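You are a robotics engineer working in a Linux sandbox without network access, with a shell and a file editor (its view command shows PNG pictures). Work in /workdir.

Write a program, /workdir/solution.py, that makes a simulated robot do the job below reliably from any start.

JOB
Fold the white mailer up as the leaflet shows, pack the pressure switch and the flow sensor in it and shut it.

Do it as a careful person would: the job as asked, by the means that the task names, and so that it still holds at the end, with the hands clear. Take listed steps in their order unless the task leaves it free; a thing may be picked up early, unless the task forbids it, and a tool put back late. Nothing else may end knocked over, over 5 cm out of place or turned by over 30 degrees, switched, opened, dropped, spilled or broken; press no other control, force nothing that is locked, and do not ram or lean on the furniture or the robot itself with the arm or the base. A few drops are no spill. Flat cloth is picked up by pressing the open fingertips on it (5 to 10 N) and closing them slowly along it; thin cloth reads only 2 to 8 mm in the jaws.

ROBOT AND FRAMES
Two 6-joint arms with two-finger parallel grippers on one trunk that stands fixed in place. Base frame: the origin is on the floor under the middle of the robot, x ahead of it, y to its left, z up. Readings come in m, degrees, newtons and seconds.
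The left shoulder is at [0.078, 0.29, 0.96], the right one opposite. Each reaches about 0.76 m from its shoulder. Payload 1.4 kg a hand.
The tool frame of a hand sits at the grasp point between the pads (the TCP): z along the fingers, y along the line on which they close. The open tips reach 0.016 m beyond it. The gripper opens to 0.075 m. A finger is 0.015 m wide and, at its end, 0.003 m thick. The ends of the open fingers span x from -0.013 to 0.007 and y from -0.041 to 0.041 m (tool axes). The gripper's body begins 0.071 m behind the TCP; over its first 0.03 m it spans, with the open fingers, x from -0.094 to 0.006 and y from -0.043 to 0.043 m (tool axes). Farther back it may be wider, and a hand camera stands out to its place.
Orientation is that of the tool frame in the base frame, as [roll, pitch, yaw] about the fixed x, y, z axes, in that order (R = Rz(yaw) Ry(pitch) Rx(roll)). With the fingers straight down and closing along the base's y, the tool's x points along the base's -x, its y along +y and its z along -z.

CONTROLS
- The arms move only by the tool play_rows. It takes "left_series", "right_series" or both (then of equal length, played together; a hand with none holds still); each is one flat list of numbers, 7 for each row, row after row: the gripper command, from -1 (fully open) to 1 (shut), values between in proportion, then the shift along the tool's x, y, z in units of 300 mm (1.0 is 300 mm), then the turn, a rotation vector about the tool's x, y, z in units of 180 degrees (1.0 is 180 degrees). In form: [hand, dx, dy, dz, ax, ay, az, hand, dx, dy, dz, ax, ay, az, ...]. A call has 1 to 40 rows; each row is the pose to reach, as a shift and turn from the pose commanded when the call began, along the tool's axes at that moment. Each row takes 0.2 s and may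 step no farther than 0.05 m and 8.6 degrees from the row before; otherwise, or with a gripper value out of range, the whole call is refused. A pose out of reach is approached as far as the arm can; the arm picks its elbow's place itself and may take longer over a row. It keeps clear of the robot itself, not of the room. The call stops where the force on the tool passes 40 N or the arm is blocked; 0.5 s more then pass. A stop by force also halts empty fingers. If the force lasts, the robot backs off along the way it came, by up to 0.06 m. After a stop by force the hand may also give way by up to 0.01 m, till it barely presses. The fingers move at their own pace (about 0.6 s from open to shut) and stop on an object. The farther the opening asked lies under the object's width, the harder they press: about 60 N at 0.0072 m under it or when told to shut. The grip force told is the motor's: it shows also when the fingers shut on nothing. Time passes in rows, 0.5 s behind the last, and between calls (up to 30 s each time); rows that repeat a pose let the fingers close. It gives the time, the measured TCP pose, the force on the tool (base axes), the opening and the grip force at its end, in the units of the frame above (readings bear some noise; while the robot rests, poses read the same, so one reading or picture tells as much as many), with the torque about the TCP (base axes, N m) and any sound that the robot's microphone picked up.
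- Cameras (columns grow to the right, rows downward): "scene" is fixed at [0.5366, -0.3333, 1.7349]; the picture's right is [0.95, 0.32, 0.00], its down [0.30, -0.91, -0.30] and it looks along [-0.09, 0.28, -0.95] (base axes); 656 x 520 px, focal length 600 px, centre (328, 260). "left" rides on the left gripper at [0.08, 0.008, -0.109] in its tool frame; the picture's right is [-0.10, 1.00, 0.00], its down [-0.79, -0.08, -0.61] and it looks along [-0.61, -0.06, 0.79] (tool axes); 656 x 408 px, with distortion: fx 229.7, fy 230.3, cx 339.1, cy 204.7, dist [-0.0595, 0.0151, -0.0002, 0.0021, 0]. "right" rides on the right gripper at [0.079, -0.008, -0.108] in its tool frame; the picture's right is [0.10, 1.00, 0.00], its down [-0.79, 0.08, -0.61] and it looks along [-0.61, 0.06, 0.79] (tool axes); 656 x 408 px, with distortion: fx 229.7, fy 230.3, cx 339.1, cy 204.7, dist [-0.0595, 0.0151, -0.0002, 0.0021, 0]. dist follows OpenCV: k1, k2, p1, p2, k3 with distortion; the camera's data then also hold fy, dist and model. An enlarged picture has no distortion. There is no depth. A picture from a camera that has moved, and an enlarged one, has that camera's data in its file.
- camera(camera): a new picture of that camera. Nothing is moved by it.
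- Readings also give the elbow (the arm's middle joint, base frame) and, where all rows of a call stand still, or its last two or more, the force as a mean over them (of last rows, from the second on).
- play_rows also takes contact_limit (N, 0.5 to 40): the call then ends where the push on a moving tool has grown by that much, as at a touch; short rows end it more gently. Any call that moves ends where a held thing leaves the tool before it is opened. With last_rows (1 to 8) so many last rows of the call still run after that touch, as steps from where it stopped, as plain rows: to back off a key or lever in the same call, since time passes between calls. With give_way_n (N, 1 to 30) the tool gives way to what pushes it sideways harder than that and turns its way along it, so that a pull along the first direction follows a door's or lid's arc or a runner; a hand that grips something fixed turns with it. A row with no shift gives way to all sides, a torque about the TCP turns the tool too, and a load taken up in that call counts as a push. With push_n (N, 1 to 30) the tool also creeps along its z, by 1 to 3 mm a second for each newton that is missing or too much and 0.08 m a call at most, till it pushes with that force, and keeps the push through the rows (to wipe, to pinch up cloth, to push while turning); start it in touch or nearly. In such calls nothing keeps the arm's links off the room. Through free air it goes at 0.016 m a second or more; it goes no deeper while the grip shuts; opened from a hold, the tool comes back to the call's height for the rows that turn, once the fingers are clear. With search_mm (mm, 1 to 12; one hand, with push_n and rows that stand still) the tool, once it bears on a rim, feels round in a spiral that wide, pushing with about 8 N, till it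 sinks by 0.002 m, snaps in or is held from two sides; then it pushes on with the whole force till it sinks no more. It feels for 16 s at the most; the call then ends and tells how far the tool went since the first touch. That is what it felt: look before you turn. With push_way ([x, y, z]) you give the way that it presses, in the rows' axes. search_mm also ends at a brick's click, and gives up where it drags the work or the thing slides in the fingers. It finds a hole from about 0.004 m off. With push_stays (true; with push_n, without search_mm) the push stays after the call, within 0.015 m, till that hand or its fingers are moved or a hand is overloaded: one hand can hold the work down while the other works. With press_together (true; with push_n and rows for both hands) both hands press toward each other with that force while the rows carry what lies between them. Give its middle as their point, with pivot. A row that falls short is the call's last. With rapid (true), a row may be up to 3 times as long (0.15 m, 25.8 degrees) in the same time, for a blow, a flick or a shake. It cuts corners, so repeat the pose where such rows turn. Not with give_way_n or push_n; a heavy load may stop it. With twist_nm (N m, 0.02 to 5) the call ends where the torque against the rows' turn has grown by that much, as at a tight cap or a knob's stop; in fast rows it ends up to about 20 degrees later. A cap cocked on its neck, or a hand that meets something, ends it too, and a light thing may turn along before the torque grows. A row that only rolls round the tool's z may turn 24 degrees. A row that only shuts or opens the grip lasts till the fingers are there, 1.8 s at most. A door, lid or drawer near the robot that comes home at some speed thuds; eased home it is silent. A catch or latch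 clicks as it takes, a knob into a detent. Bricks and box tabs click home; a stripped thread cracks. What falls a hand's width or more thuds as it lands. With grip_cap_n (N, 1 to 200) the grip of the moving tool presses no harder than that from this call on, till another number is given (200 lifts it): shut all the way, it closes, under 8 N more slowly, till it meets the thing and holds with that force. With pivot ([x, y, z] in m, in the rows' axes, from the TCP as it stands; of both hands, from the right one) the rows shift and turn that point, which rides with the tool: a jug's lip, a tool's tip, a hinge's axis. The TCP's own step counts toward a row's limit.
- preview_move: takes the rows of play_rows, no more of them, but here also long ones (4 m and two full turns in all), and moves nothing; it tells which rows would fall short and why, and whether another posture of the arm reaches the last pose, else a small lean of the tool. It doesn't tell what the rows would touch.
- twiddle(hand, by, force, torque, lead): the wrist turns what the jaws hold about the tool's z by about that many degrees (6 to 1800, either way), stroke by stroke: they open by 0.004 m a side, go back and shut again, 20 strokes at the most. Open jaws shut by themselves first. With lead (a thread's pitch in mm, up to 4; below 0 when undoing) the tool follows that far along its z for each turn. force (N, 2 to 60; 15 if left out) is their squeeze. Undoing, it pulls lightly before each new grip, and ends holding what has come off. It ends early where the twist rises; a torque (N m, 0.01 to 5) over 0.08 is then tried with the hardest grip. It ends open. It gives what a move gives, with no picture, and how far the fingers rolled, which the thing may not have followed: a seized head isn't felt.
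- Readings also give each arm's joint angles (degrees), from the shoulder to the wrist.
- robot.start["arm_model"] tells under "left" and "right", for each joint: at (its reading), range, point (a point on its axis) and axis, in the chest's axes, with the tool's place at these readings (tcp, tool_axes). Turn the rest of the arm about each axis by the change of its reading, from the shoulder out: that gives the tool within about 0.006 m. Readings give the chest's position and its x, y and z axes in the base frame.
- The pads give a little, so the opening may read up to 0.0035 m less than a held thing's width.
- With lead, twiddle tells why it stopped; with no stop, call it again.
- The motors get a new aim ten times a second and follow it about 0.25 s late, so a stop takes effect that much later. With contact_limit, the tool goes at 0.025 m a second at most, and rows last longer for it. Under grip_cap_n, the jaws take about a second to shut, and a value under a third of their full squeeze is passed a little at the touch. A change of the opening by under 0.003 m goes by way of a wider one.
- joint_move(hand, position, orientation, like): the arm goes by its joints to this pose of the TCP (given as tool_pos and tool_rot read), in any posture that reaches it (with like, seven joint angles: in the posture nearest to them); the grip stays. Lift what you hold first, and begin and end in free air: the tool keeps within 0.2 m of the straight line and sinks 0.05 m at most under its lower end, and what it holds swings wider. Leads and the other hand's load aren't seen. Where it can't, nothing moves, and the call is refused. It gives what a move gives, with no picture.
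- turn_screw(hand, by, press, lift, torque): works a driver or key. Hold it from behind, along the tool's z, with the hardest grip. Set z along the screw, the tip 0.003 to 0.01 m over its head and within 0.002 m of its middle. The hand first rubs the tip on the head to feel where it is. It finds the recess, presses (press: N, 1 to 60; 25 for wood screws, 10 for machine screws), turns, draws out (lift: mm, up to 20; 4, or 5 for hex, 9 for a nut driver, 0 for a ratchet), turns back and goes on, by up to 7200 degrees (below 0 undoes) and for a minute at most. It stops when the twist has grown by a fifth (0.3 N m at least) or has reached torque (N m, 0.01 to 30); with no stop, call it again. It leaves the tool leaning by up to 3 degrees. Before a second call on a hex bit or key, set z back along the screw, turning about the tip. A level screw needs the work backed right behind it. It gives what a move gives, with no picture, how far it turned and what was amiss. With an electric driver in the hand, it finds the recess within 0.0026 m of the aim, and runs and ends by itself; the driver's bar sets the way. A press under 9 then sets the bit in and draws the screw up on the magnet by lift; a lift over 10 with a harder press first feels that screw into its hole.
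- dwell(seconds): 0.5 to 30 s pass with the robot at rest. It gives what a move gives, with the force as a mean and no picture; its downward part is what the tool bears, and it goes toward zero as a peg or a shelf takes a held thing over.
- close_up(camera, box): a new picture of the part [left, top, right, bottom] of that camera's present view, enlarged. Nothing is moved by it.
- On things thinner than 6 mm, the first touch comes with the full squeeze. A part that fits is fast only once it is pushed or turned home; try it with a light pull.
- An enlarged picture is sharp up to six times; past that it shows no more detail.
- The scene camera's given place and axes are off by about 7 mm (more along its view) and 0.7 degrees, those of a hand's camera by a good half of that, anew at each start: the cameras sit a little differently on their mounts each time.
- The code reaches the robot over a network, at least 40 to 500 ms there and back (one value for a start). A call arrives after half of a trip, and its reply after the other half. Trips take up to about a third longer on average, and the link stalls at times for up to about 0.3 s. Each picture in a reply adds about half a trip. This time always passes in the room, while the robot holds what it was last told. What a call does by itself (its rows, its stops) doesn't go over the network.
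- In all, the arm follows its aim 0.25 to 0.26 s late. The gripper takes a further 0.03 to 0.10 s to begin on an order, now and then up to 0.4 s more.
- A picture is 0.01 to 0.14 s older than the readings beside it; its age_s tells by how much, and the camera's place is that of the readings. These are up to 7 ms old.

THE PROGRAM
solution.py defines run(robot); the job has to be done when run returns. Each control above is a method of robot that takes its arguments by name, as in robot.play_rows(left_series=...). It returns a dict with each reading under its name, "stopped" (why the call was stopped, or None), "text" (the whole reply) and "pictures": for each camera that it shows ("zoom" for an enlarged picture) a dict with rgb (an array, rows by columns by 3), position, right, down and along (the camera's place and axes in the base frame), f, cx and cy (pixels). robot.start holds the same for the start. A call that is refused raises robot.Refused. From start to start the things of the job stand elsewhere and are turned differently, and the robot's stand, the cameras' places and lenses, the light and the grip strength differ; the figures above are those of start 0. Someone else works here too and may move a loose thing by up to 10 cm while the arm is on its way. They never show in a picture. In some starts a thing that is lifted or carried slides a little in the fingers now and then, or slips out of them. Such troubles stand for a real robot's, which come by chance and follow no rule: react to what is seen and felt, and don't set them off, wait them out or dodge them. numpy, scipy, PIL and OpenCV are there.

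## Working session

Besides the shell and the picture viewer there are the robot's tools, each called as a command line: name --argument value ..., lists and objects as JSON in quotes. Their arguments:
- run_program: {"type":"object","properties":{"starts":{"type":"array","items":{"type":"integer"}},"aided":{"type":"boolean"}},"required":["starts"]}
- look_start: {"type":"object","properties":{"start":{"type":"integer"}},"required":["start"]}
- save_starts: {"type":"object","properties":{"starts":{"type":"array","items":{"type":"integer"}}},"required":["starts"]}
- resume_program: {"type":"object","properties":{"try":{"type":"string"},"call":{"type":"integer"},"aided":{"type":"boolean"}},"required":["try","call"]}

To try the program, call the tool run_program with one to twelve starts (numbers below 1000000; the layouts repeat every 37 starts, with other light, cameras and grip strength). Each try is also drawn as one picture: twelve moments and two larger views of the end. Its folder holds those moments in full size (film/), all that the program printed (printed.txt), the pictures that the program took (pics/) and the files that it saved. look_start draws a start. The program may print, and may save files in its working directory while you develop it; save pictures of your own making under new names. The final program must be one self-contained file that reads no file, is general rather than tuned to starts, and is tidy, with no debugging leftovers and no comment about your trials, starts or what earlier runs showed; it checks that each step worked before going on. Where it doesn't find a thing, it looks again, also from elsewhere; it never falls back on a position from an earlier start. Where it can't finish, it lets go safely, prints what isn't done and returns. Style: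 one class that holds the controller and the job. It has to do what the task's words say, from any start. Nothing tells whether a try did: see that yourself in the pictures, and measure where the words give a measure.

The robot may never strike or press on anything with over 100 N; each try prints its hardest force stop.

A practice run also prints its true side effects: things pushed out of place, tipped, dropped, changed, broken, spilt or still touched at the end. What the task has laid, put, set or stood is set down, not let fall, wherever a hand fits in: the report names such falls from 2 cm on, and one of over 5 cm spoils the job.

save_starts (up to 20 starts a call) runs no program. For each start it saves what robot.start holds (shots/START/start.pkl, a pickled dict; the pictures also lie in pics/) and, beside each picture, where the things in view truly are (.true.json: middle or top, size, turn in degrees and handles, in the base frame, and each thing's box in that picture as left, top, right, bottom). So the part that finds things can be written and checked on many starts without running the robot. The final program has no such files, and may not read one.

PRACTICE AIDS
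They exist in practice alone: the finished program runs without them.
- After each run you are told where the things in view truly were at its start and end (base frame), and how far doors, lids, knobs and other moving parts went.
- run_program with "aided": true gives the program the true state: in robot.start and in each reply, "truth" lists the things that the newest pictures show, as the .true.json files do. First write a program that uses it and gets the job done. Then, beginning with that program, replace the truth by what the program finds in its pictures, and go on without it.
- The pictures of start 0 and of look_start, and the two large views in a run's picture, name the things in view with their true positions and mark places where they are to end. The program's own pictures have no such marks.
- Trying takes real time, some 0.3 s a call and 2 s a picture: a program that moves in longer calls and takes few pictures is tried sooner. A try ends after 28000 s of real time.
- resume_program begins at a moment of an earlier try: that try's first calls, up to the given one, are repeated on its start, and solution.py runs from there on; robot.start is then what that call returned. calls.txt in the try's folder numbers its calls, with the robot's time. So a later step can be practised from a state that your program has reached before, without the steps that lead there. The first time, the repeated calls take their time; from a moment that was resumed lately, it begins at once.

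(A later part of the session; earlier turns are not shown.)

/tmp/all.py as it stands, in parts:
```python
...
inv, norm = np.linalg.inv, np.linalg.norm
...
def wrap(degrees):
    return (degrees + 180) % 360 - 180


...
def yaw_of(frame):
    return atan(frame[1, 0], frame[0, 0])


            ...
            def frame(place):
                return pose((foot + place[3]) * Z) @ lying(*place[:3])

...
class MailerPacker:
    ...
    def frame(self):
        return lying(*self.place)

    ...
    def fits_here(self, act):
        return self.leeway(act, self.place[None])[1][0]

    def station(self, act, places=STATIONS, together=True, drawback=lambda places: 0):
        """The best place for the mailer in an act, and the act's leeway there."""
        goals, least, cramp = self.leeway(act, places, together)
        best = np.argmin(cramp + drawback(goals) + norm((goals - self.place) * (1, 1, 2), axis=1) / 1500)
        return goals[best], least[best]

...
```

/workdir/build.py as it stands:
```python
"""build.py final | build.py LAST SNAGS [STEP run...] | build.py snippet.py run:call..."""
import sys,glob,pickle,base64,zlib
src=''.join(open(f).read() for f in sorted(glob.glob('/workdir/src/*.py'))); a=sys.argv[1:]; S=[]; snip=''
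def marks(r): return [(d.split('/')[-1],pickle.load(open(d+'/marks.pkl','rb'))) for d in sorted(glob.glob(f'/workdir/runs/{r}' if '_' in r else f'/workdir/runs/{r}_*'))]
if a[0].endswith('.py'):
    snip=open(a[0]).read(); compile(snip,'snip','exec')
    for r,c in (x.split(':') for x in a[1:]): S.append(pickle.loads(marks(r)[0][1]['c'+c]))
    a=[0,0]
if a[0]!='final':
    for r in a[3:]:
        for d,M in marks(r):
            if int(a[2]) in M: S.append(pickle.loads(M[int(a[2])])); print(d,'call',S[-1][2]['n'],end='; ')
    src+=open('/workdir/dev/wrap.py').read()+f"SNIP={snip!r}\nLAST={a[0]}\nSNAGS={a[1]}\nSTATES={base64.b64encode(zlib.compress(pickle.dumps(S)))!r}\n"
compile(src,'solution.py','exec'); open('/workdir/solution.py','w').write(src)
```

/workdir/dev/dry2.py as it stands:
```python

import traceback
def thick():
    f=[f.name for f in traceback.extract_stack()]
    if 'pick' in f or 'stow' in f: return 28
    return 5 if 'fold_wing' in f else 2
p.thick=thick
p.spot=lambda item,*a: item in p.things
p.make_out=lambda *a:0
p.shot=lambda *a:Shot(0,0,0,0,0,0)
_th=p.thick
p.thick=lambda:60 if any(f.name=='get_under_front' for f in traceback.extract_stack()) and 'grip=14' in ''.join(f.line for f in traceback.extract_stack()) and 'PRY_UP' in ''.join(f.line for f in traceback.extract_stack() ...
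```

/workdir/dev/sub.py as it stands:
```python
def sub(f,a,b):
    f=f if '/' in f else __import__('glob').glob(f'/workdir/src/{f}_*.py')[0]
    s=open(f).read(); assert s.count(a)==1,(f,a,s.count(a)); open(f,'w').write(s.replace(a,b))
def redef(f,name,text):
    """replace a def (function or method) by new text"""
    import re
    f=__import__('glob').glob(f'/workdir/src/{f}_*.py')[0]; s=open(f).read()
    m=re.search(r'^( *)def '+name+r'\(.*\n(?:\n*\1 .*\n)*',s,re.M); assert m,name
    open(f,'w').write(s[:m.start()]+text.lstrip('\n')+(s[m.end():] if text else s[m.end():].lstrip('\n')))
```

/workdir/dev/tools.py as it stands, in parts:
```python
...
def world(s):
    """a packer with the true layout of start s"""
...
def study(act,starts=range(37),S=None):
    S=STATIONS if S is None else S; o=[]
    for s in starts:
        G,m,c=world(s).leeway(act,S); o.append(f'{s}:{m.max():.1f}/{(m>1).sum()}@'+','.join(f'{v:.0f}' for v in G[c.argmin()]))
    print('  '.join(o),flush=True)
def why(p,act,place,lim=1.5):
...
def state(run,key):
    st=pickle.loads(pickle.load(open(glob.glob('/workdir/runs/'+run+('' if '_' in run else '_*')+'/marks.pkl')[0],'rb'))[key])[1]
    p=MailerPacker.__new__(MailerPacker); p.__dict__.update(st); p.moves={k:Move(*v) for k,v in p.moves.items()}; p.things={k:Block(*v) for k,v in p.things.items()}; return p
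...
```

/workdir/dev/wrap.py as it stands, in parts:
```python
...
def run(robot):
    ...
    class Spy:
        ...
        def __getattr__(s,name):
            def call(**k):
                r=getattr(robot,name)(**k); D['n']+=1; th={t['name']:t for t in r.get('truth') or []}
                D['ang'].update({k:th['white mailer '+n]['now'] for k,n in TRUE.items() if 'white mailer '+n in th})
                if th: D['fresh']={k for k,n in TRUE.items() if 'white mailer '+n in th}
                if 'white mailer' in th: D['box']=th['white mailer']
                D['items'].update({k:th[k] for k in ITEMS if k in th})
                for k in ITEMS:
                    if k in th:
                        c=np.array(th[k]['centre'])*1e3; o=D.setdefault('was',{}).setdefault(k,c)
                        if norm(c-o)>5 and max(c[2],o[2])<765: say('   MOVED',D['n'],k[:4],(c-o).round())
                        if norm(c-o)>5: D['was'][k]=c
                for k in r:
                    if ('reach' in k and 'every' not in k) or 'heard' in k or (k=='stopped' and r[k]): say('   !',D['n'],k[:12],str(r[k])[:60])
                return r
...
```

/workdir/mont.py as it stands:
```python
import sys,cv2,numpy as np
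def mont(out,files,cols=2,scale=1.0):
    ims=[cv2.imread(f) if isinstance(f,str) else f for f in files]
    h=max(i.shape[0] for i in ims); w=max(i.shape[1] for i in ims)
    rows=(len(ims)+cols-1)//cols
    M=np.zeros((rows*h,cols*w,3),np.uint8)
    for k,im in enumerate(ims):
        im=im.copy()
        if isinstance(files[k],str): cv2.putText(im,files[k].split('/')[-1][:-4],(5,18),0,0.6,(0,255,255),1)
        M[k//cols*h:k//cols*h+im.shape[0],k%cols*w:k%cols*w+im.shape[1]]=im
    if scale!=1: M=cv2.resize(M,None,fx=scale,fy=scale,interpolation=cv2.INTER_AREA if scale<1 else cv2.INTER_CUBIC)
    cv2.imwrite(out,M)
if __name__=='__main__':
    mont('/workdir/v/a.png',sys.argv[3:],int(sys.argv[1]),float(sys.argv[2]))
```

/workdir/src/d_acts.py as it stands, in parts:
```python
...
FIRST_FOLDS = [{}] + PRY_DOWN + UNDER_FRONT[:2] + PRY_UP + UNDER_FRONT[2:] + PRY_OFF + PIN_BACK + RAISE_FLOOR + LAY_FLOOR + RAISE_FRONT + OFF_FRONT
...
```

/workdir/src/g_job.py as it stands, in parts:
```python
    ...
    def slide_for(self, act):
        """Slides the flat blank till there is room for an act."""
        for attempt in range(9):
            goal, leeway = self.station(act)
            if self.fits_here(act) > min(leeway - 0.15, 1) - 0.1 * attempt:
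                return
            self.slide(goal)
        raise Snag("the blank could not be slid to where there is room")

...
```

```bash
cd /workdir; for r in $(ls runs | grep _start | cut -d_ -f1 | sort -n | uniq -c | awk '$1>8{print $2}'); do echo $r $(for d in runs/${r}_*; do echo $(stat -c %w $d | cut -c12-19)-$(stat -c %y $d/printed.txt | cut -c15-19); done | sort); done; cat src/e_plan.py; sed -n '/== 1 /,/== 3/p' runs/122_start62/out.txt | cut -c1-150
```

```text
# ---------------------------------------------------------------- where there is room to work

TRUNK = Block(pose((0, 0, 785 - BENCH)), (330, 820, 75), 0)
STATIONS = np.array(list(itertools.product(range(270, 600, 10), range(-200, 310, 12), range(-150, 20, 4))), float)


def block_room(block, points):
    """Distance of points from a block; inside, it is below 0 by the way to the nearest side."""
    into = inv(block.frame @ pose(block.size[2] / 2 * Z))
    beyond = np.abs(into[:3, :3] @ points.reshape(-1, 3).T + into[:3, 3:]) - np.array(block.size)[:, None] / 2
    return np.where(beyond.max(0) > 0, norm(np.maximum(beyond, 0), axis=0), beyond[:2].max(0)).reshape(points.shape[:-1])


def body_room(points):
    """Distance of points from the robot's trunk and its post."""
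    return np.minimum(block_room(TRUNK, points), norm(points[..., :2], axis=-1) - 34)


def own_room(balls):
    """Room between a hand and its own upper arm and shoulder."""
    shoulder = 2 * balls[..., -4, :] - balls[..., -1, :]
    spine = np.concatenate([np.linspace(shoulder, balls[..., -1, :], 8), np.linspace(shoulder, shoulder - 110 * Z, 4)])
    return (norm(balls[..., :-20, :] - spine[..., None, :], axis=-1) - BALL_RADII[:-20] - 50).min((0, -1))


def arms_room(balls, others):
    squares = (balls ** 2).sum(-1)[..., None] + (others ** 2).sum(-1)[..., None, :] - 2 * balls @ np.swapaxes(others, -1, -2)
    return (np.sqrt(np.abs(squares)) - SHY_RADII - SHY_RADII[:, None]).min((-1, -2))


def frames_at(places):
    return pose(places * (1, 1, 0)) @ turn(Z, places[:, 2])


def line(start, end, step):
    return np.linspace(start, end, int(np.abs((end - start) / step).max()) + 2)


def route(start, goal, room, wanted, step, detours):
    """The corners of a way from start to goal that keeps the wanted room (less near its ends), by up to two detours; and what it lacks."""
    ends = room(np.array([start, goal]))

    def lack(a, b):
        points = line(a, b, step)
        near_ends = [have - 2 + np.abs((points - end) / step).max(1) for end, have in zip((start, goal), ends)]
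        return max(0, (np.minimum(wanted, np.minimum(*near_ends)) - room(points)).max())

    best = (lack(start, goal), [start, goal])
    tried = []
    for via in sorted(detours, key=lambda via: norm((via - start) / step) + norm((via - goal) / step)):
        if not best[0] or len(tried) > 300:
            break
        if lack(via, via) < 3:
            tried.append((via, lack(start, via), lack(via, goal)))
            best = min(best, (max(tried[-1][1:]), [start, via, goal]), key=lambda way: way[0])
    firsts, seconds = (sorted(tried, key=lambda entry: entry[leg])[:10] for leg in (1, 2))
    for (a, first, _), (b, _, last) in itertools.product(firsts, seconds):
        if max(first, last) < best[0]:
            best = min(best, (max(first, last, lack(a, b)), [start, a, b, goal]), key=lambda way: way[0])
    return best[::-1]
== 1 make room t=96 cpu=32
   station 380,112,2 -0.3 from 369,94,47
65 slide: L(115 0 83)+1+2+1 o0.0 F1 ^2.3 R(-115 -0 83)+1-2-2 o0.0 F1 ^0.6 box(-2, -10, 11, 0) front?
   station 380,112,2 -0.3 from 374,100,19
86 slide: L(0 165 83)-0-0-0 o0.0 F2 ^0.9 R(0 -20 83)+1-1-3 o0.0 F1 ^-0.9 box(4, 4, 7, 0)
   station 380,112,2 -0.3 from 386,121,10
107 slide: L(0 165 83)+1-1+0 o0.0 F2 ^0.9 R(115 -0 83)+0+1-4 o0.0 F4 ^-1.9 box(4, 1, 3, 0)
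   station 380,112,2 -0.3 from 386,114,5
128 slide: L(0 165 83)-0-0+0 o0.0 F2 ^1.4 R(115 -0 83)-0-0-5 o0.0 F3 ^-1.9 box(4, 1, 2, 0)
   station 380,112,2 -0.3 from 385,114,5
149 slide: L(0 165 83)-0+0-1 o0.0 F2 ^0.7 R(115 -0 83)-0-0-2 o0.0 F2 ^-0.2 box(4, 1, 2, 0)
   station 380,112,2 -0.3 from 385,114,5
170 slide: L(0 165 83)-1-0-0 o0.0 F1 ^0.9 R(115 -0 83)-0+1-3 o0.0 F2 ^-1.1 box(4, 1, 2, 0)
   station 380,112,2 -0.3 from 385,113,4
191 slide: L(0 165 83)+0-1-0 o0.0 F2 ^1.6 R(115 -0 83)-2+0-4 o0.0 F1 ^-1.1 box(4, 1, 2, 0)
   station 380,112,2 -0.3 from 385,113,4
== 2 fold the front wall up t=284 cpu=65
   station 380,112,2 -0.3 from 385,113,4
212 slide: L(0 165 83)-0+0-1 o0.0 F1 ^1.1 R(115 -0 83)-0+1-3 o0.0 F2 ^-0.5 box(4, 1, 2, 0)
   station 380,112,2 -0.3 from 386,114,4
233 slide: L(0 165 83)+0+0+0 o0.0 F1 ^1.6 R(115 -0 83)-0-0-4 o0.0 F1 ^-1.6 box(4, 0, 1, 0)
   station 380,112,2 -0.3 from 385,113,4
254 slide: L(0 165 83)-0-0-2 o0.0 F2 ^1.1 R(115 -0 83)-0-1-2 o0.0 F3 ^0.9 box(4, 0, 1, 0)
   station 380,112,2 -0.3 from 386,113,4
275 slide: L(0 165 83)-0-0-1 o0.0 F2 ^1.7 R(115 -0 83)+1-0-2 o0.0 F5 ^-0.9 box(5, 0, 1, 0)
   station 380,112,2 -0.3 from 386,113,4
296 slide: L(0 165 83)-1-1-1 o0.0 F2 ^2.3 R(115 -0 83)+0+1-3 o0.0 F2 ^-0.5 box(5, 1, 1, 0)
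   station 380,112,2 -0.3 from 386,113,4
317 slide: L(0 165 83)-0-0+2 o0.0 F1 ^2.7 R(115 -0 83)+1+0-5 o0.0 F2 ^-2.2 box(5, 1, 1, 0)
   station 380,112,2 -0.3 from 387,114,4
338 slide: L(0 165 83)+1-1+1 o0.0 F3 ^3.1 R(115 -0 83)+2+0-3 o0.0 F2 ^-0.6 box(4, 0, 1, 0)
   station 380,112,2 -0.3 from 385,113,4
346 approach: box(-1, 1, -1, 0) LOOK 0.89/405
   MOVED 352 flow [0. 7. 0.]
352 get_under_front: L(-35 -77 1)+2-1+0 o62.6 F21 ^2.3 R(30 -121 6)+1+2+8 o0.0 F7 box(-2, -2, 0, 0)
353 get_under_front: L(-35 -76 14)+3+2-2 o58.1 F22 ^2.3 front=23
   MOVED 354 flow [ 0. 23.  0.]
354 get_under_front: R(30 -92 13)+1-4+2 o0.0 F8 box(-2, 1, 1, 0)
355 get_under_front: L(-35 -77 73)-1-1+0 o74.6 F2 ^2.3 box(-7, 11, 3, 0) front=9
360 fold_front: L(0 92 6)-2+0-0 o0.0 F14 ^2.4 R(30 -91 28)-1-0-0 o0.0 F2 box(-7, 10, 3, 0)
364 fold_front: L(22 20 6)-3+2-0 o0.0 F18 ^2.0 box(-6, 10, 3, 0)
366 fold_front: box(-2, 1, 0, 0) LOOK 0.70/371 front~32(9) lid~-4(0)
366 do_job: L(26 9 6)-3+2-0 o0.0 F18 ^2.0 R(27 -102 28)-2-1-1 o0.0 F1 SNAG the back wall did not come up ['fold_front']
377 inspect: box(-1, 1, 0, 0) front? LOOK 0.95/925 lid~-4(0)
== 2 fold the front wall up t=544 cpu=100
   station 380,112,2 -0.3 from 380,120,8
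395 slide: L(0 165 83)+0+1-1 o0.0 F2 ^2.3 R(115 -0 83)-2+2-4 o0.0 F1 ^-0.6 box(3, 2, 2, 0)
   station 380,112,2 -0.3 from 384,116,4
416 slide: L(0 165 83)-0+2-1 o0.0 F1 ^1.1 R(115 -0 83)-2+1-3 o0.0 F2 ^-0.3 box(3, 0, 1, 0)
   station 380,112,2 -0.3 from 384,115,4
437 slide: L(0 165 83)+1+0-0 o0.0 F3 ^3.2 R(115 -0 83)-1+1-3 o0.0 F1 ^0.2 box(4, 0, 1, 0)
   station 380,112,2 -0.3 from 385,115,4
458 slide: L(0 165 83)+0-1-1 o0.0 F1 ^2.1 R(115 -0 83)-1+1-3 o0.0 F1 ^-0.2 box(4, 0, 1, 0)
   station 380,112,2 -0.3 from 385,114,4
466 approach: box(-1, 0, -1, 0) LOOK 0.83/364 lid~-4
472 get_under_front: L(-35 -77 1)+2-3+0 o63.8 F21 ^2.1 R(30 -122 6)-2+2+9 o0.0 F7 box(-1, -2, 0, 0)
473 get_under_front: L(-35 -76 14)+3+2-3 o57.6 F23 ^2.1 box(-2, -3, 0, 0) front=32
   MOVED 474 pres [-3. 24.  0.]
   MOVED 474 flow [-3. 27.  0.]
474 get_under_front: R(30 -92 13)-0+1+5 o0.0 F7 box(-2, -3, 1, 0)
475 get_under_front: L(-35 -77 73)-2-1+0 o74.4 F1 ^2.1 box(-7, 3, 3, 3) front=15
480 fold_front: L(0 92 6)-3-0-0 o0.0 F16 ^2.9 R(30 -91 28)-1+0+0 o0.0 F2 box(-7, 14, 3, 38) back=37
484 fold_front: L(22 20 6)-3+1+0 o0.0 F20 ^2.3 box(-6, 2, 3, 0) front=27 back=35
486 fold_front: box(-2, 1, 0, 0) LOOK 0.92/458
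487 fold_front: L(-4 20 71)+0-1-1 o0.0 F2 ^2.3 R(30 -104 63)-1+1-3 o0.0 F4 box(-2, 2, 0, 0) front=68
490 fold_front: box(0, 0, 0, 0) LOOK 0.87/777
== 3 fold the back wall up t=711 cpu=122
```

```bash
cd /workdir; cat > /tmp/t.py <<'E'
exec(open('/workdir/dev/tools.py').read())
p=state('122_start62',1); W=world(25)
for k in p.things: print(k,p.things[k].frame[:3,3],yaw_of(p.things[k].frame))
for k in W.things: print(k,W.things[k].frame[:3,3],yaw_of(W.things[k].frame))
print(p.faults[-1],p.faults[1])
print(p.station(FIRST_FOLDS),W.station(FIRST_FOLDS))
why(p,FIRST_FOLDS,p.station(FIRST_FOLDS)[0]); why(p,FIRST_FOLDS,W.station(FIRST_FOLDS)[0])
study(FIRST_FOLDS)
E
python3 /tmp/t.py; ls runs/122_start62/film; python3 mont.py 2 1 shots/25/pics/*scene.png runs/122_start62/film/$(ls runs/122_start62/film | tail -1)
```

```text
leaflet [588.2 465.5  80.8] -43.0
pressure switch [578.6 -98.3   2.7] 76.89246733362866
flow sensor [493.6 -66.6   2.6] 67.139346990232
tray [534.6 -82.2   7.6] -17.25757800360473
leaflet [576.6 468.6  80.8] -43.0
tray [531.3 -78.4   0. ] -16.897729430539634
pressure switch [573. -92.   4.] 77.0
flow sensor [487. -65.   4.] 67.0
[ 0.8 -0.3 -0.7 -3.1  2.  -0.1  1.7  3.9 10.7  0.   0.1  0.  -8.8 -2.3  1.6] [ 0.4 -0.1 -0.1 -1.2  1.5 -1.5 -3.3 -3.2  7.6 -0.5  0.1  0.2  3.4 -0.3  2.4]
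(array([380., 112.,   2.]), np.float64(-0.3459695676835068)) (array([380., 112.,   2.]), np.float64(-0.4902829483620824))
[380. 112.   2.] {'card': (0.8, 0), 'Rflow sensor': (-0.6, 15), 'Rtray': (-0.5, 15), 'Rj3-': (1.0, 45)}
[380. 112.   2.] {'card': (0.8, 0), 'Rflow sensor': (-0.6, 15), 'Rtray': (-0.5, 15), 'Rj3-': (1.0, 45)}
0:1.4/24@370,52,-34  1:1.2/1@370,-8,-34  2:1.4/26@400,88,-2  3:1.4/60@400,16,-14  4:0.2/0@380,148,-10  5:1.4/153@400,40,-30  6:1.4/62@400,16,-18  7:1.4/36@370,28,-34  8:1.4/222@400,64,-30  9:1.3/6@380,160,-22  10:1.4/179@410,52,-10  11:1.3/1@380,88,-14  12:1.4/259@410,196,-34  13:1.4/324@410,136,-30  14:1.4/137@390,-8,-34  15:1.4/140@400,-8,-30  16:1.4/25@400,124,-10  17:-0.1/0@370,112,-10  18:1.3/4@380,40,-6  19:1.0/1@380,88,2  20:1.4/337@430,124,-30  21:1.3/7@390,112,-2  22:1.4/41@380,76,-30  23:1.4/35@370,148,-34  24:1.4/18@400,-44,-42  25:-0.2/0@380,112,2  26:1.4/94@390,-20,-34  27:1.4/5@370,220,-34  28:1.0/1@380,64,-10  29:1.4/98@400,28,-6  30:1.4/87@390,148,-34  31:1.4/269@410,28,-34  32:0.2/0@350,4,-30  33:1.0/1@370,28,-26  34:1.4/180@410,124,-14  35:1.4/168@400,148,-34  36:1.4/169@410,52,-10
00_0s.png
01_49s.png
02_106s.png
03_151s.png
04_240s.png
05_376s.png
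06_586s.png
07_769s.png
08_952s.png
09_1025s.png
10_1078s.png
11_1264s.png
```

View /workdir/v/a.png

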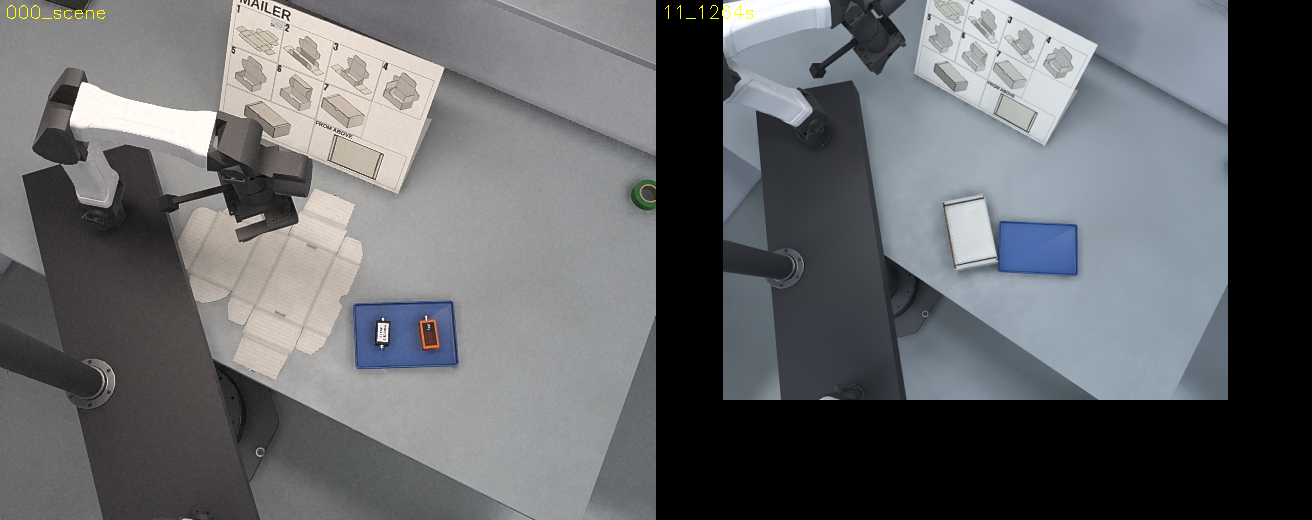

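```bash
cd /workdir; cat > /tmp/e.py <<'E'
exec(open('dev/sub.py').read())
sub('g',"if self.fits_here(act) > min(leeway - 0.15, 1) - 0.1 * attempt:","if self.fits_here(act) > min(leeway - 0.15, 1) - 0.1 * attempt or norm((goal - self.place) * (1, 1, 3)) < 12:")
sub('dev/wrap.py',"r=getattr(robot,name)(**k); D['n']+=1;","r=getattr(robot,name)(**k); r.get('time_s',0)>robot.start['time_s']+1000 and sys.exit(); D['n']+=1;")
E
python3 /tmp/e.py; python3 dev/dry.py 13 0 2 | cut -c1-900; python3 build.py 13 4
```

```text
0 1.4@370,52,-34 s |1 |2 2.0@370,-8,-42 1.0@440,-8,-82 |3 |4 |5 2.8@420,16,-90 1.1@420,-8,-90 |6 |7 1.8@500,52,-110 |8 2.6@490,52,-98 2.9@470,28,-82 |9 4.5@420,112,-38 |10 |11 0.5@320,172,-74 |12 1.9@390,16,-90 2.0@490,-20,-94 |13 t=483 n=159 pics=73 cpu=67
2 1.4@400,88,-2 s s s |1 |2 2.3@390,208,-30 2.3@550,148,-22 |3 1.3@360,208,-58 |4 |5 2.5@350,148,-78 1.8@430,28,-90 |6 |7 1.7@480,64,-110 |8 2.5@470,52,-98 |9 3.9@420,112,-50 |10 |11 0.8@360,184,-78 |12 1.9@410,76,-82 1.7@480,-8,-94 |13 t=521 n=187 pics=85 cpu=71
```

run_program --starts '[37,39,40,41,49,53,55,56,59,61,65,69]' --aided true

```text
start 37: the program ran to its end; ended at 802 s after 313 calls; force stops 0; side effects: none; picture: runs/125_start37/film.png
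truly, at the start (base frame, m): white mailer middle [0.326, 0.059, 0.741], turned -38.0 degrees; pressure switch middle [0.643, -0.05, 0.754], turned 174.0 degrees; white mailer inside top [0.329, 0.062, 0.743], turned -38.0 degrees; flow sensor middle [0.627, -0.138, 0.754], turned 164.0 degrees; white mailer left back ear middle [0.294, 0.183, 0.741], turned to 0.0 degrees (shut 90.0, open 0.0); white mailer back wall middle [0.375, 0.122, 0.741], turned to -0.0 degrees (shut 90.0, open 0.0); white mailer left outer wall middle [0.239, 0.128, 0.741], turned to -0.0 degrees (shut 90.0, open 0.0); white mailer left wall top middle [0.215, 0.147, 0.741], turned to -0.0 degrees (shut 90.0, open 0.0); white mailer left lid wing middle [0.351, 0.24, 0.741], turned to 0.0 degrees (shut 90.0, open 0.0); white mailer lid middle [0.423, 0.183, 0.741], turned to -0.0 degrees (shut 90.0, open 0.0); white mailer left inner wall middle [0.191, 0.165, 0.741], turned to -0.0 degrees (shut 90.0, open 0.0); white mailer left front ear middle [0.198, 0.061, 0.741], turned to -0.0 degrees (shut 90.0, open 0.0); white mailer front wall middle [0.278, -0.003, 0.741], turned to 0.0 degrees (shut 90.0, open 0.0); white mailer right back ear middle [0.455, 0.057, 0.741], turned to 0.0 degrees (shut 90.0, open 0.0); white mailer right outer wall middle [0.414, -0.009, 0.741], turned to -0.0 degrees (shut 90.0, open 0.0); white mailer right lid wing middle [0.496, 0.126, 0.741], turned to 0.0 degrees (shut 90.0, open 0.0)
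truly, at the end (base frame, m): white mailer middle [0.504, -0.027, 0.741], turned -93.0 degrees; mailer leaflet middle [0.54, 0.382, 0.873], turned -26.0 degrees; white mailer right front ear middle [0.47, -0.106, 0.768], turned to 89.4 degrees (shut 90.0, open 0.0); white mailer right wall top middle [0.5, -0.107, 0.797], turned to 81.4 degrees (shut 90.0, open 0.0); white mailer right outer wall middle [0.5, -0.111, 0.769], turned to 89.5 degrees (shut 90.0, open 0.0); white mailer right inner wall middle [0.5, -0.104, 0.771], turned to 97.7 degrees (shut 90.0, open 0.0); white mailer right lid wing middle [0.501, -0.095, 0.775], turned to 103.3 degrees (shut 90.0, open 0.0); white mailer left front ear middle [0.478, 0.054, 0.768], turned to 89.4 degrees (shut 90.0, open 0.0); white mailer left wall top middle [0.507, 0.053, 0.797], turned to 81.6 degrees (shut 90.0, open 0.0)
truly, parts that move: white mailer left back ear turns from 90 (shut) to 0 (open) degrees: 0 at the start, -0.5 to 98.4 on the way, 89.4 at the end; white mailer back wall turns from 90 (shut) to 0 (open) degrees: -0 at the start, -0.1 to 92.7 on the way, 91.1 at the end; white mailer left outer wall turns from 90 (shut) to 0 (open) degrees: -0 at the start, -0 to 90.4 on the way, 89.5 at the end; white mailer left wall top turns from 90 (shut) to 0 (open) degrees: -0 at the start, -0 to 98.7 on the way, 81.6 at the end; white mailer left lid wing turns from 90 (shut) to 0 (open) degrees: 0 at the start, -0.8 to 172 on the way, 103.3 at the end; white mailer lid turns from 90 (shut) to 0 (open) degrees: -0 at the start, -11.1 to 91.5 on the way, 91.5 at the end; white mailer left inner wall turns from 90 (shut) to 0 (open) degrees: -0 at the start, -0 to 109.3 on the way, 97.6 at the end;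 white mailer left front ear turns from 90 (shut) to 0 (open) degrees: -0 at the start, -0.6 to 92.7 on the way, 89.4 at the end
The mailer is folded, packed and shut.

start 39: the program ran to its end; ended at 856 s after 387 calls; force stops 0; side effects: none; picture: runs/125_start39/film.png
truly, at the start (base frame, m): white mailer middle [0.4, 0.078, 0.741], turned -55.0 degrees; pressure switch middle [0.626, -0.055, 0.754], turned -170.0 degrees; white mailer inside top [0.403, 0.081, 0.743], turned -55.0 degrees; flow sensor middle [0.635, -0.144, 0.754], turned -180.0 degrees; white mailer left outer wall middle [0.337, 0.17, 0.741], turned to -0.0 degrees (shut 90.0, open 0.0); white mailer left wall top middle [0.319, 0.195, 0.741], turned to -0.0 degrees (shut 90.0, open 0.0); white mailer left back ear middle [0.406, 0.207, 0.741], turned to 0.0 degrees (shut 90.0, open 0.0); white mailer left inner wall middle [0.302, 0.22, 0.741], turned to -0.0 degrees (shut 90.0, open 0.0); white mailer left front ear middle [0.278, 0.119, 0.741], turned to -0.0 degrees (shut 90.0, open 0.0); white mailer back wall middle [0.465, 0.123, 0.741], turned to -0.0 degrees (shut 90.0, open 0.0); white mailer right front ear middle [0.394, -0.05, 0.741], turned to -0.0 degrees (shut 90.0, open 0.0); white mailer front wall middle [0.335, 0.034, 0.741], turned to 0.0 degrees (shut 90.0, open 0.0); white mailer left lid wing middle [0.477, 0.243, 0.741], turned to 0.0 degrees (shut 90.0, open 0.0); white mailer lid middle [0.529, 0.167, 0.741], turned to -0.0 degrees (shut 90.0, open 0.0); white mailer right inner wall middle [0.497, -0.063, 0.741], turned to -0.0 degrees (shut 90.0, open 0.0); white mailer right wall top middle [0.48, -0.038, 0.741], turned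 to -0.0 degrees (shut 90.0, open 0.0)
truly, at the end (base frame, m): white mailer middle [0.487, -0.003, 0.741], turned -90.0 degrees; mailer leaflet middle [0.599, 0.388, 0.873], turned -45.0 degrees; white mailer right front ear middle [0.457, -0.083, 0.768], turned to 89.4 degrees (shut 90.0, open 0.0); white mailer right wall top middle [0.487, -0.083, 0.797], turned to 82.2 degrees (shut 90.0, open 0.0); white mailer left front ear middle [0.458, 0.078, 0.768], turned to 89.4 degrees (shut 90.0, open 0.0); white mailer left wall top middle [0.487, 0.078, 0.797], turned to 80.5 degrees (shut 90.0, open 0.0); white mailer right outer wall middle [0.487, -0.086, 0.769], turned to 89.5 degrees (shut 90.0, open 0.0); white mailer right inner wall middle [0.487, -0.079, 0.771], turned to 97.0 degrees (shut 90.0, open 0.0); white mailer left outer wall middle [0.487, 0.081, 0.769], turned to 89.6 degrees (shut 90.0, open 0.0); white mailer left inner wall middle [0.487, 0.074, 0.771], turned to 98.6 degrees (shut 90.0, open 0.0); white mailer right lid wing middle [0.488, -0.07, 0.775], turned to 103.3 degrees (shut 90.0, open 0.0); white mailer left lid wing middle [0.488, 0.065, 0.775], turned to 103.3 degrees (shut 90.0, open 0.0)
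truly, parts that move: white mailer left outer wall turns from 90 (shut) to 0 (open) degrees: -0 at the start, -0 to 90 on the way, 89.6 at the end; white mailer left wall top turns from 90 (shut) to 0 (open) degrees: -0 at the start, -0 to 97.6 on the way, 80.5 at the end; white mailer left back ear turns from 90 (shut) to 0 (open) degrees: 0 at the start, 0 to 90.3 on the way, 89.5 at the end; white mailer left inner wall turns from 90 (shut) to 0 (open) degrees: -0 at the start, -0 to 109.7 on the way, 98.6 at the end; white mailer left front ear turns from 90 (shut) to 0 (open) degrees: -0 at the start, -1 to 89.7 on the way, 89.4 at the end; white mailer back wall turns from 90 (shut) to 0 (open) degrees: -0 at the start, -0.1 to 92.7 on the way, 91 at the end; white mailer right front ear turns from 90 (shut) to 0 (open) degrees: -0 at the start, -0.9 to 89.7 on the way, 89.4 at the end; white mailer front wall turns from 90 (shut) to 0 (open) degrees: 0 at the start, 0 to 92.8 on the way, 89.1 at the end
The mailer is folded, packed and shut.

start 40: the program ran to its end; ended at 728 s after 347 calls; force stops 0; side effects: none; picture: runs/125_start40/film.png
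truly, at the start (base frame, m): white mailer middle [0.473, -0.019, 0.741], turned 45.0 degrees; pressure switch middle [0.598, -0.169, 0.754], turned 173.0 degrees; white mailer inside top [0.47, -0.017, 0.743], turned 45.0 degrees; flow sensor middle [0.579, -0.257, 0.754], turned 163.0 degrees; white mailer lid middle [0.362, 0.091, 0.741], turned to -0.0 degrees (shut 90.0, open 0.0); white mailer tuck flap middle [0.31, 0.142, 0.741], turned to -0.0 degrees (shut 90.0, open 0.0); white mailer left lid wing middle [0.297, 0.026, 0.741], turned to 0.0 degrees (shut 90.0, open 0.0); white mailer back wall middle [0.417, 0.036, 0.741], turned to -0.0 degrees (shut 90.0, open 0.0); white mailer right lid wing middle [0.426, 0.156, 0.741], turned to 0.0 degrees (shut 90.0, open 0.0); white mailer left back ear middle [0.346, -0.038, 0.741], turned to 0.0 degrees (shut 90.0, open 0.0); white mailer right back ear middle [0.49, 0.108, 0.741], turned to 0.0 degrees (shut 90.0, open 0.0); white mailer left inner wall middle [0.352, -0.142, 0.741], turned to -0.0 degrees (shut 90.0, open 0.0); white mailer left wall top middle [0.373, -0.12, 0.741], turned to -0.0 degrees (shut 90.0, open 0.0); white mailer left outer wall middle [0.395, -0.098, 0.741], turned to -0.0 degrees (shut 90.0, open 0.0); white mailer left front ear middle [0.456, -0.147, 0.741], turned to -0.0 degrees (shut 90.0, open 0.0); white mailer right outer wall middle [0.551, 0.059, 0.741], turned to -0.0 degrees (shut 90.0, open 0.0)
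truly, at the end (base frame, m): white mailer middle [0.472, -0.077, 0.741], turned -96.0 degrees; white mailer right front ear middle [0.434, -0.154, 0.768], turned to 89.4 degrees (shut 90.0, open 0.0); white mailer right wall top middle [0.464, -0.157, 0.797], turned to 80.7 degrees (shut 90.0, open 0.0); white mailer right outer wall middle [0.463, -0.16, 0.769], turned to 89.6 degrees (shut 90.0, open 0.0); white mailer right inner wall middle [0.464, -0.153, 0.771], turned to 98.5 degrees (shut 90.0, open 0.0); white mailer right lid wing middle [0.467, -0.144, 0.775], turned to 103.3 degrees (shut 90.0, open 0.0); mailer leaflet middle [0.594, 0.356, 0.873], turned -40.0 degrees; white mailer front wall middle [0.42, -0.072, 0.769], turned to 89.1 degrees (shut 90.0, open 0.0); white mailer tuck flap middle [0.423, -0.072, 0.768], turned to 86.9 degrees (shut 90.0, open 0.0); white mailer lid middle [0.473, -0.077, 0.794], turned to 92.5 degrees (shut 90.0, open 0.0); calibration tray middle [0.59, -0.215, 0.746], turned 169.0 degrees; white mailer back wall middle [0.523, -0.082, 0.769], turned to 90.2 degrees (shut 90.0, open 0.0)
truly, parts that move: white mailer lid turns from 90 (shut) to 0 (open) degrees: -0 at the start, -8.1 to 92.5 on the way, 92.5 at the end; white mailer tuck flap turns from 90 (shut) to 0 (open) degrees: -0 at the start, -0 to 112.6 on the way, 86.9 at the end; white mailer left lid wing turns from 90 (shut) to 0 (open) degrees: 0 at the start, -0.1 to 172 on the way, 103.3 at the end; white mailer back wall turns from 90 (shut) to 0 (open) degrees: -0 at the start, -0 to 91.4 on the way, 90.2 at the end; white mailer right lid wing turns from 90 (shut) to 0 (open) degrees: 0 at the start, 0 to 172 on the way, 103.3 at the end; white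 mailer left back ear turns from 90 (shut) to 0 (open) degrees: 0 at the start, 0 to 90.2 on the way, 89.4 at the end; white mailer right back ear turns from 90 (shut) to 0 (open) degrees: 0 at the start, -0.9 to 89.9 on the way, 89.4 at the end; white mailer left inner wall turns from 90 (shut) to 0 (open) degrees: -0 at the start, -0 to 108.9 on the way, 98.5 at the end
The mailer is folded, packed and shut.

start 41: the program ran to its end; ended at 703 s after 320 calls; force stops 0; side effects: none; picture: runs/125_start41/film.png
truly, at the start (base frame, m): white mailer middle [0.319, 0.19, 0.741], turned -22.0 degrees; pressure switch middle [0.509, -0.093, 0.754], turned -32.0 degrees; white mailer inside top [0.321, 0.194, 0.743], turned -22.0 degrees; flow sensor middle [0.562, -0.021, 0.754], turned -42.0 degrees; white mailer back wall middle [0.349, 0.264, 0.741], turned to -0.0 degrees (shut 90.0, open 0.0); white mailer lid middle [0.377, 0.336, 0.741], turned to -0.0 degrees (shut 90.0, open 0.0); white mailer right back ear middle [0.443, 0.224, 0.741], turned to 0.0 degrees (shut 90.0, open 0.0); white mailer right lid wing middle [0.463, 0.302, 0.741], turned to 0.0 degrees (shut 90.0, open 0.0); white mailer left back ear middle [0.253, 0.3, 0.741], turned to 0.0 degrees (shut 90.0, open 0.0); white mailer left lid wing middle [0.292, 0.37, 0.741], turned to 0.0 degrees (shut 90.0, open 0.0); white mailer right outer wall middle [0.422, 0.149, 0.741], turned to -0.0 degrees (shut 90.0, open 0.0); white mailer tuck flap middle [0.405, 0.404, 0.741], turned to -0.0 degrees (shut 90.0, open 0.0); white mailer right wall top middle [0.451, 0.138, 0.741], turned to -0.0 degrees (shut 90.0, open 0.0); white mailer left outer wall middle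 [0.216, 0.231, 0.741], turned to -0.0 degrees (shut 90.0, open 0.0); white mailer front wall middle [0.29, 0.117, 0.741], turned to 0.0 degrees (shut 90.0, open 0.0); white mailer right inner wall middle [0.479, 0.127, 0.741], turned to -0.0 degrees (shut 90.0, open 0.0)
truly, at the end (base frame, m): white mailer middle [0.469, 0.137, 0.741], turned -76.0 degrees; white mailer left wall top middle [0.45, 0.215, 0.797], turned to 81.1 degrees (shut 90.0, open 0.0); white mailer left front ear middle [0.421, 0.208, 0.768], turned to 89.4 degrees (shut 90.0, open 0.0); white mailer left outer wall middle [0.449, 0.219, 0.769], turned to 89.6 degrees (shut 90.0, open 0.0); white mailer left inner wall middle [0.451, 0.212, 0.771], turned to 98.0 degrees (shut 90.0, open 0.0); white mailer left lid wing middle [0.454, 0.203, 0.775], turned to 103.3 degrees (shut 90.0, open 0.0); mailer leaflet middle [0.579, 0.428, 0.873], turned -45.0 degrees; white mailer front wall middle [0.418, 0.125, 0.769], turned to 89.2 degrees (shut 90.0, open 0.0); white mailer tuck flap middle [0.421, 0.126, 0.768], turned to 87.7 degrees (shut 90.0, open 0.0); white mailer lid middle [0.469, 0.138, 0.794], turned to 91.7 degrees (shut 90.0, open 0.0); white mailer back wall middle [0.518, 0.15, 0.769], turned to 90.9 degrees (shut 90.0, open 0.0); white mailer right lid wing middle [0.486, 0.072, 0.775], turned to 103.3 degrees (shut 90.0, open 0.0); white mailer right wall top middle [0.488, 0.06, 0.797], turned to 79.6 degrees (shut 90.0, open 0.0); white mailer right inner wall middle [0.487, 0.063, 0.771], turned to 99.6 degrees (shut 90.0, open 0.0); white mailer right outer wall middle [0.489, 0.056, 0.769], turned to 89.6 degrees (shut 90.0, open 0.0)
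truly, parts that move: white mailer back wall turns from 90 (shut) to 0 (open) degrees: -0 at the start, -0 to 92.8 on the way, 90.9 at the end; white mailer lid turns from 90 (shut) to 0 (open) degrees: -0 at the start, -11.5 to 91.7 on the way, 91.7 at the end; white mailer right back ear turns from 90 (shut) to 0 (open) degrees: 0 at the start, -1.4 to 90 on the way, 89.5 at the end; white mailer right lid wing turns from 90 (shut) to 0 (open) degrees: 0 at the start, 0 to 172 on the way, 103.3 at the end; white mailer left back ear turns from 90 (shut) to 0 (open) degrees: 0 at the start, -0.6 to 92.6 on the way, 89.4 at the end; white mailer left lid wing turns from 90 (shut) to 0 (open) degrees: 0 at the start, 0 to 172 on the way, 103.3 at the end; white mailer right outer wall turns from 90 (shut) to 0 (open) degrees: -0 at the start, -0.1 to 90.4 on the way, 89.6 at the end; white mailer tuck flap turns from 90 (shut) to 0 (open) degrees: -0 at the start, -0 to 110.7 on the way, 87.7 at the end
The mailer is folded, packed and shut.

start 49: the program ran to its end; ended at 716 s after 310 calls; force stops 0; side effects: none; picture: runs/125_start49/film.png
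truly, at the start (base frame, m): white mailer middle [0.406, 0.12, 0.741], turned -61.0 degrees; pressure switch middle [0.701, -0.075, 0.754], turned 9.0 degrees; white mailer inside top [0.41, 0.122, 0.743], turned -61.0 degrees; flow sensor middle [0.694, 0.014, 0.754], turned -1.0 degrees; white mailer left wall top middle [0.337, 0.244, 0.741], turned to -0.0 degrees (shut 90.0, open 0.0); white mailer left outer wall middle [0.352, 0.217, 0.741], turned to -0.0 degrees (shut 90.0, open 0.0); white mailer left inner wall middle [0.323, 0.27, 0.741], turned to -0.0 degrees (shut 90.0, open 0.0); white mailer left front ear middle [0.289, 0.171, 0.741], turned to -0.0 degrees (shut 90.0, open 0.0); white mailer left back ear middle [0.424, 0.247, 0.741], turned to 0.0 degrees (shut 90.0, open 0.0); white mailer front wall middle [0.338, 0.081, 0.741], turned to 0.0 degrees (shut 90.0, open 0.0); white mailer back wall middle [0.475, 0.158, 0.741], turned to -0.0 degrees (shut 90.0, open 0.0); white mailer left lid wing middle [0.499, 0.276, 0.741], turned to 0.0 degrees (shut 90.0, open 0.0); white mailer lid middle [0.543, 0.196, 0.741], turned to -0.0 degrees (shut 90.0, open 0.0); white mailer right front ear middle [0.388, -0.008, 0.741], turned to -0.0 degrees (shut 90.0, open 0.0); white mailer right outer wall middle [0.46, 0.023, 0.741], turned to -0.0 degrees (shut 90.0, open 0.0); white mailer right back ear middle [0.524, 0.068, 0.741], turned to 0.0 degrees (shut 90.0, open 0.0)
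truly, at the end (base frame, m): white mailer middle [0.547, 0.026, 0.741], turned -83.0 degrees; white mailer inside top [0.551, 0.026, 0.743], turned -83.0 degrees; white mailer left front ear middle [0.507, 0.102, 0.768], turned to 89.4 degrees (shut 90.0, open 0.0); white mailer left wall top middle [0.536, 0.105, 0.797], turned to 80.9 degrees (shut 90.0, open 0.0); white mailer left outer wall middle [0.536, 0.109, 0.769], turned to 89.6 degrees (shut 90.0, open 0.0); white mailer left inner wall middle [0.537, 0.102, 0.771], turned to 98.2 degrees (shut 90.0, open 0.0); white mailer left lid wing middle [0.54, 0.093, 0.775], turned to 103.3 degrees (shut 90.0, open 0.0)
truly, parts that move: white mailer left wall top turns from 90 (shut) to 0 (open) degrees: -0 at the start, -0 to 99.1 on the way, 80.9 at the end; white mailer left outer wall turns from 90 (shut) to 0 (open) degrees: -0 at the start, -0 to 90.2 on the way, 89.6 at the end; white mailer left inner wall turns from 90 (shut) to 0 (open) degrees: -0 at the start, -0 to 109 on the way, 98.2 at the end; white mailer left front ear turns from 90 (shut) to 0 (open) degrees: -0 at the start, -1 to 89.8 on the way, 89.4 at the end; white mailer left back ear turns from 90 (shut) to 0 (open) degrees: 0 at the start, 0 to 90.6 on the way, 89.4 at the end; white mailer front wall turns from 90 (shut) to 0 (open) degrees: 0 at the start, 0 to 92.8 on the way, 89.6 at the end; white mailer back wall turns from 90 (shut) to 0 (open) degrees: -0 at the start, -0.1 to 109.1 on the way, 90.3 at the end; white mailer left lid wing turns from 90 (shut) to 0 (open) degrees: 0 at the start, 0 to 172 on the way, 103.3 at the end
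The mailer is folded, packed and shut.

start 53: the program ran to its end; ended at 727 s after 354 calls; force stops 0; side effects: none; picture: runs/125_start53/film.png
truly, at the start (base frame, m): white mailer middle [0.345, 0.082, 0.741], turned -43.0 degrees; pressure switch middle [0.598, -0.049, 0.754], turned -84.0 degrees; white mailer inside top [0.347, 0.085, 0.743], turned -43.0 degrees; flow sensor middle [0.688, -0.048, 0.754], turned -94.0 degrees; white mailer left outer wall middle [0.263, 0.157, 0.741], turned to -0.0 degrees (shut 90.0, open 0.0); white mailer left back ear middle [0.322, 0.208, 0.741], turned to 0.0 degrees (shut 90.0, open 0.0); white mailer left wall top middle [0.241, 0.178, 0.741], turned to -0.0 degrees (shut 90.0, open 0.0); white mailer back wall middle [0.398, 0.14, 0.741], turned to -0.0 degrees (shut 90.0, open 0.0); white mailer left front ear middle [0.217, 0.095, 0.741], turned to -0.0 degrees (shut 90.0, open 0.0); white mailer front wall middle [0.291, 0.024, 0.741], turned to 0.0 degrees (shut 90.0, open 0.0); white mailer left inner wall middle [0.219, 0.199, 0.741], turned to -0.0 degrees (shut 90.0, open 0.0); white mailer left lid wing middle [0.384, 0.26, 0.741], turned to 0.0 degrees (shut 90.0, open 0.0); white mailer right front ear middle [0.367, -0.045, 0.741], turned to -0.0 degrees (shut 90.0, open 0.0); white mailer lid middle [0.451, 0.197, 0.741], turned to -0.0 degrees (shut 90.0, open 0.0); white mailer right outer wall middle [0.426, 0.006, 0.741], turned to -0.0 degrees (shut 90.0, open 0.0); white mailer right back ear middle [0.472, 0.069, 0.741], turned to 0.0 degrees (shut 90.0, open 0.0)
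truly, at the end (base frame, m): white mailer middle [0.472, 0.007, 0.741], turned -94.0 degrees; white mailer left front ear middle [0.448, 0.089, 0.768], turned to 89.4 degrees (shut 90.0, open 0.0); white mailer left wall top middle [0.477, 0.087, 0.797], turned to 80.3 degrees (shut 90.0, open 0.0); white mailer left outer wall middle [0.477, 0.09, 0.769], turned to 89.6 degrees (shut 90.0, open 0.0); white mailer right front ear middle [0.437, -0.071, 0.768], turned to 89.5 degrees (shut 90.0, open 0.0); white mailer right wall top middle [0.466, -0.073, 0.797], turned to 78.8 degrees (shut 90.0, open 0.0); white mailer left inner wall middle [0.477, 0.083, 0.771], turned to 98.8 degrees (shut 90.0, open 0.0); white mailer left lid wing middle [0.478, 0.074, 0.775], turned to 103.3 degrees (shut 90.0, open 0.0); white mailer right outer wall middle [0.466, -0.077, 0.769], turned to 89.6 degrees (shut 90.0, open 0.0); white mailer right inner wall middle [0.466, -0.07, 0.771], turned to 100.3 degrees (shut 90.0, open 0.0); white mailer right lid wing middle [0.469, -0.061, 0.775], turned to 103.3 degrees (shut 90.0, open 0.0); white mailer front wall middle [0.42, 0.01, 0.769], turned to 89.5 degrees (shut 90.0, open 0.0); white mailer tuck flap middle [0.423, 0.01, 0.768], turned to 87.2 degrees (shut 90.0, open 0.0); mailer leaflet middle [0.678, 0.338, 0.873], turned -51.0 degrees
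truly, parts that move: white mailer left outer wall turns from 90 (shut) to 0 (open) degrees: -0 at the start, -0 to 90 on the way, 89.6 at the end; white mailer left back ear turns from 90 (shut) to 0 (open) degrees: 0 at the start, -0.1 to 92.9 on the way, 89.4 at the end; white mailer left wall top turns from 90 (shut) to 0 (open) degrees: -0 at the start, -0 to 98.3 on the way, 80.3 at the end; white mailer back wall turns from 90 (shut) to 0 (open) degrees: -0 at the start, -0 to 92.7 on the way, 90.4 at the end; white mailer left front ear turns from 90 (shut) to 0 (open) degrees: -0 at the start, -0.9 to 91.5 on the way, 89.4 at the end; white mailer front wall turns from 90 (shut) to 0 (open) degrees: 0 at the start, 0 to 92.8 on the way, 89.5 at the end; white mailer left inner wall turns from 90 (shut) to 0 (open) degrees: -0 at the start, -0 to 110.4 on the way, 98.8 at the end; white mailer left lid wing turns from 90 (shut) to 0 (open) degrees: 0 at the start, -0.1 to 172 on the way, 103.3 at the end
The mailer is folded, packed and shut.

start 55: the program ran to its end; ended at 773 s after 357 calls; force stops 0; side effects: none; picture: runs/125_start55/film.png
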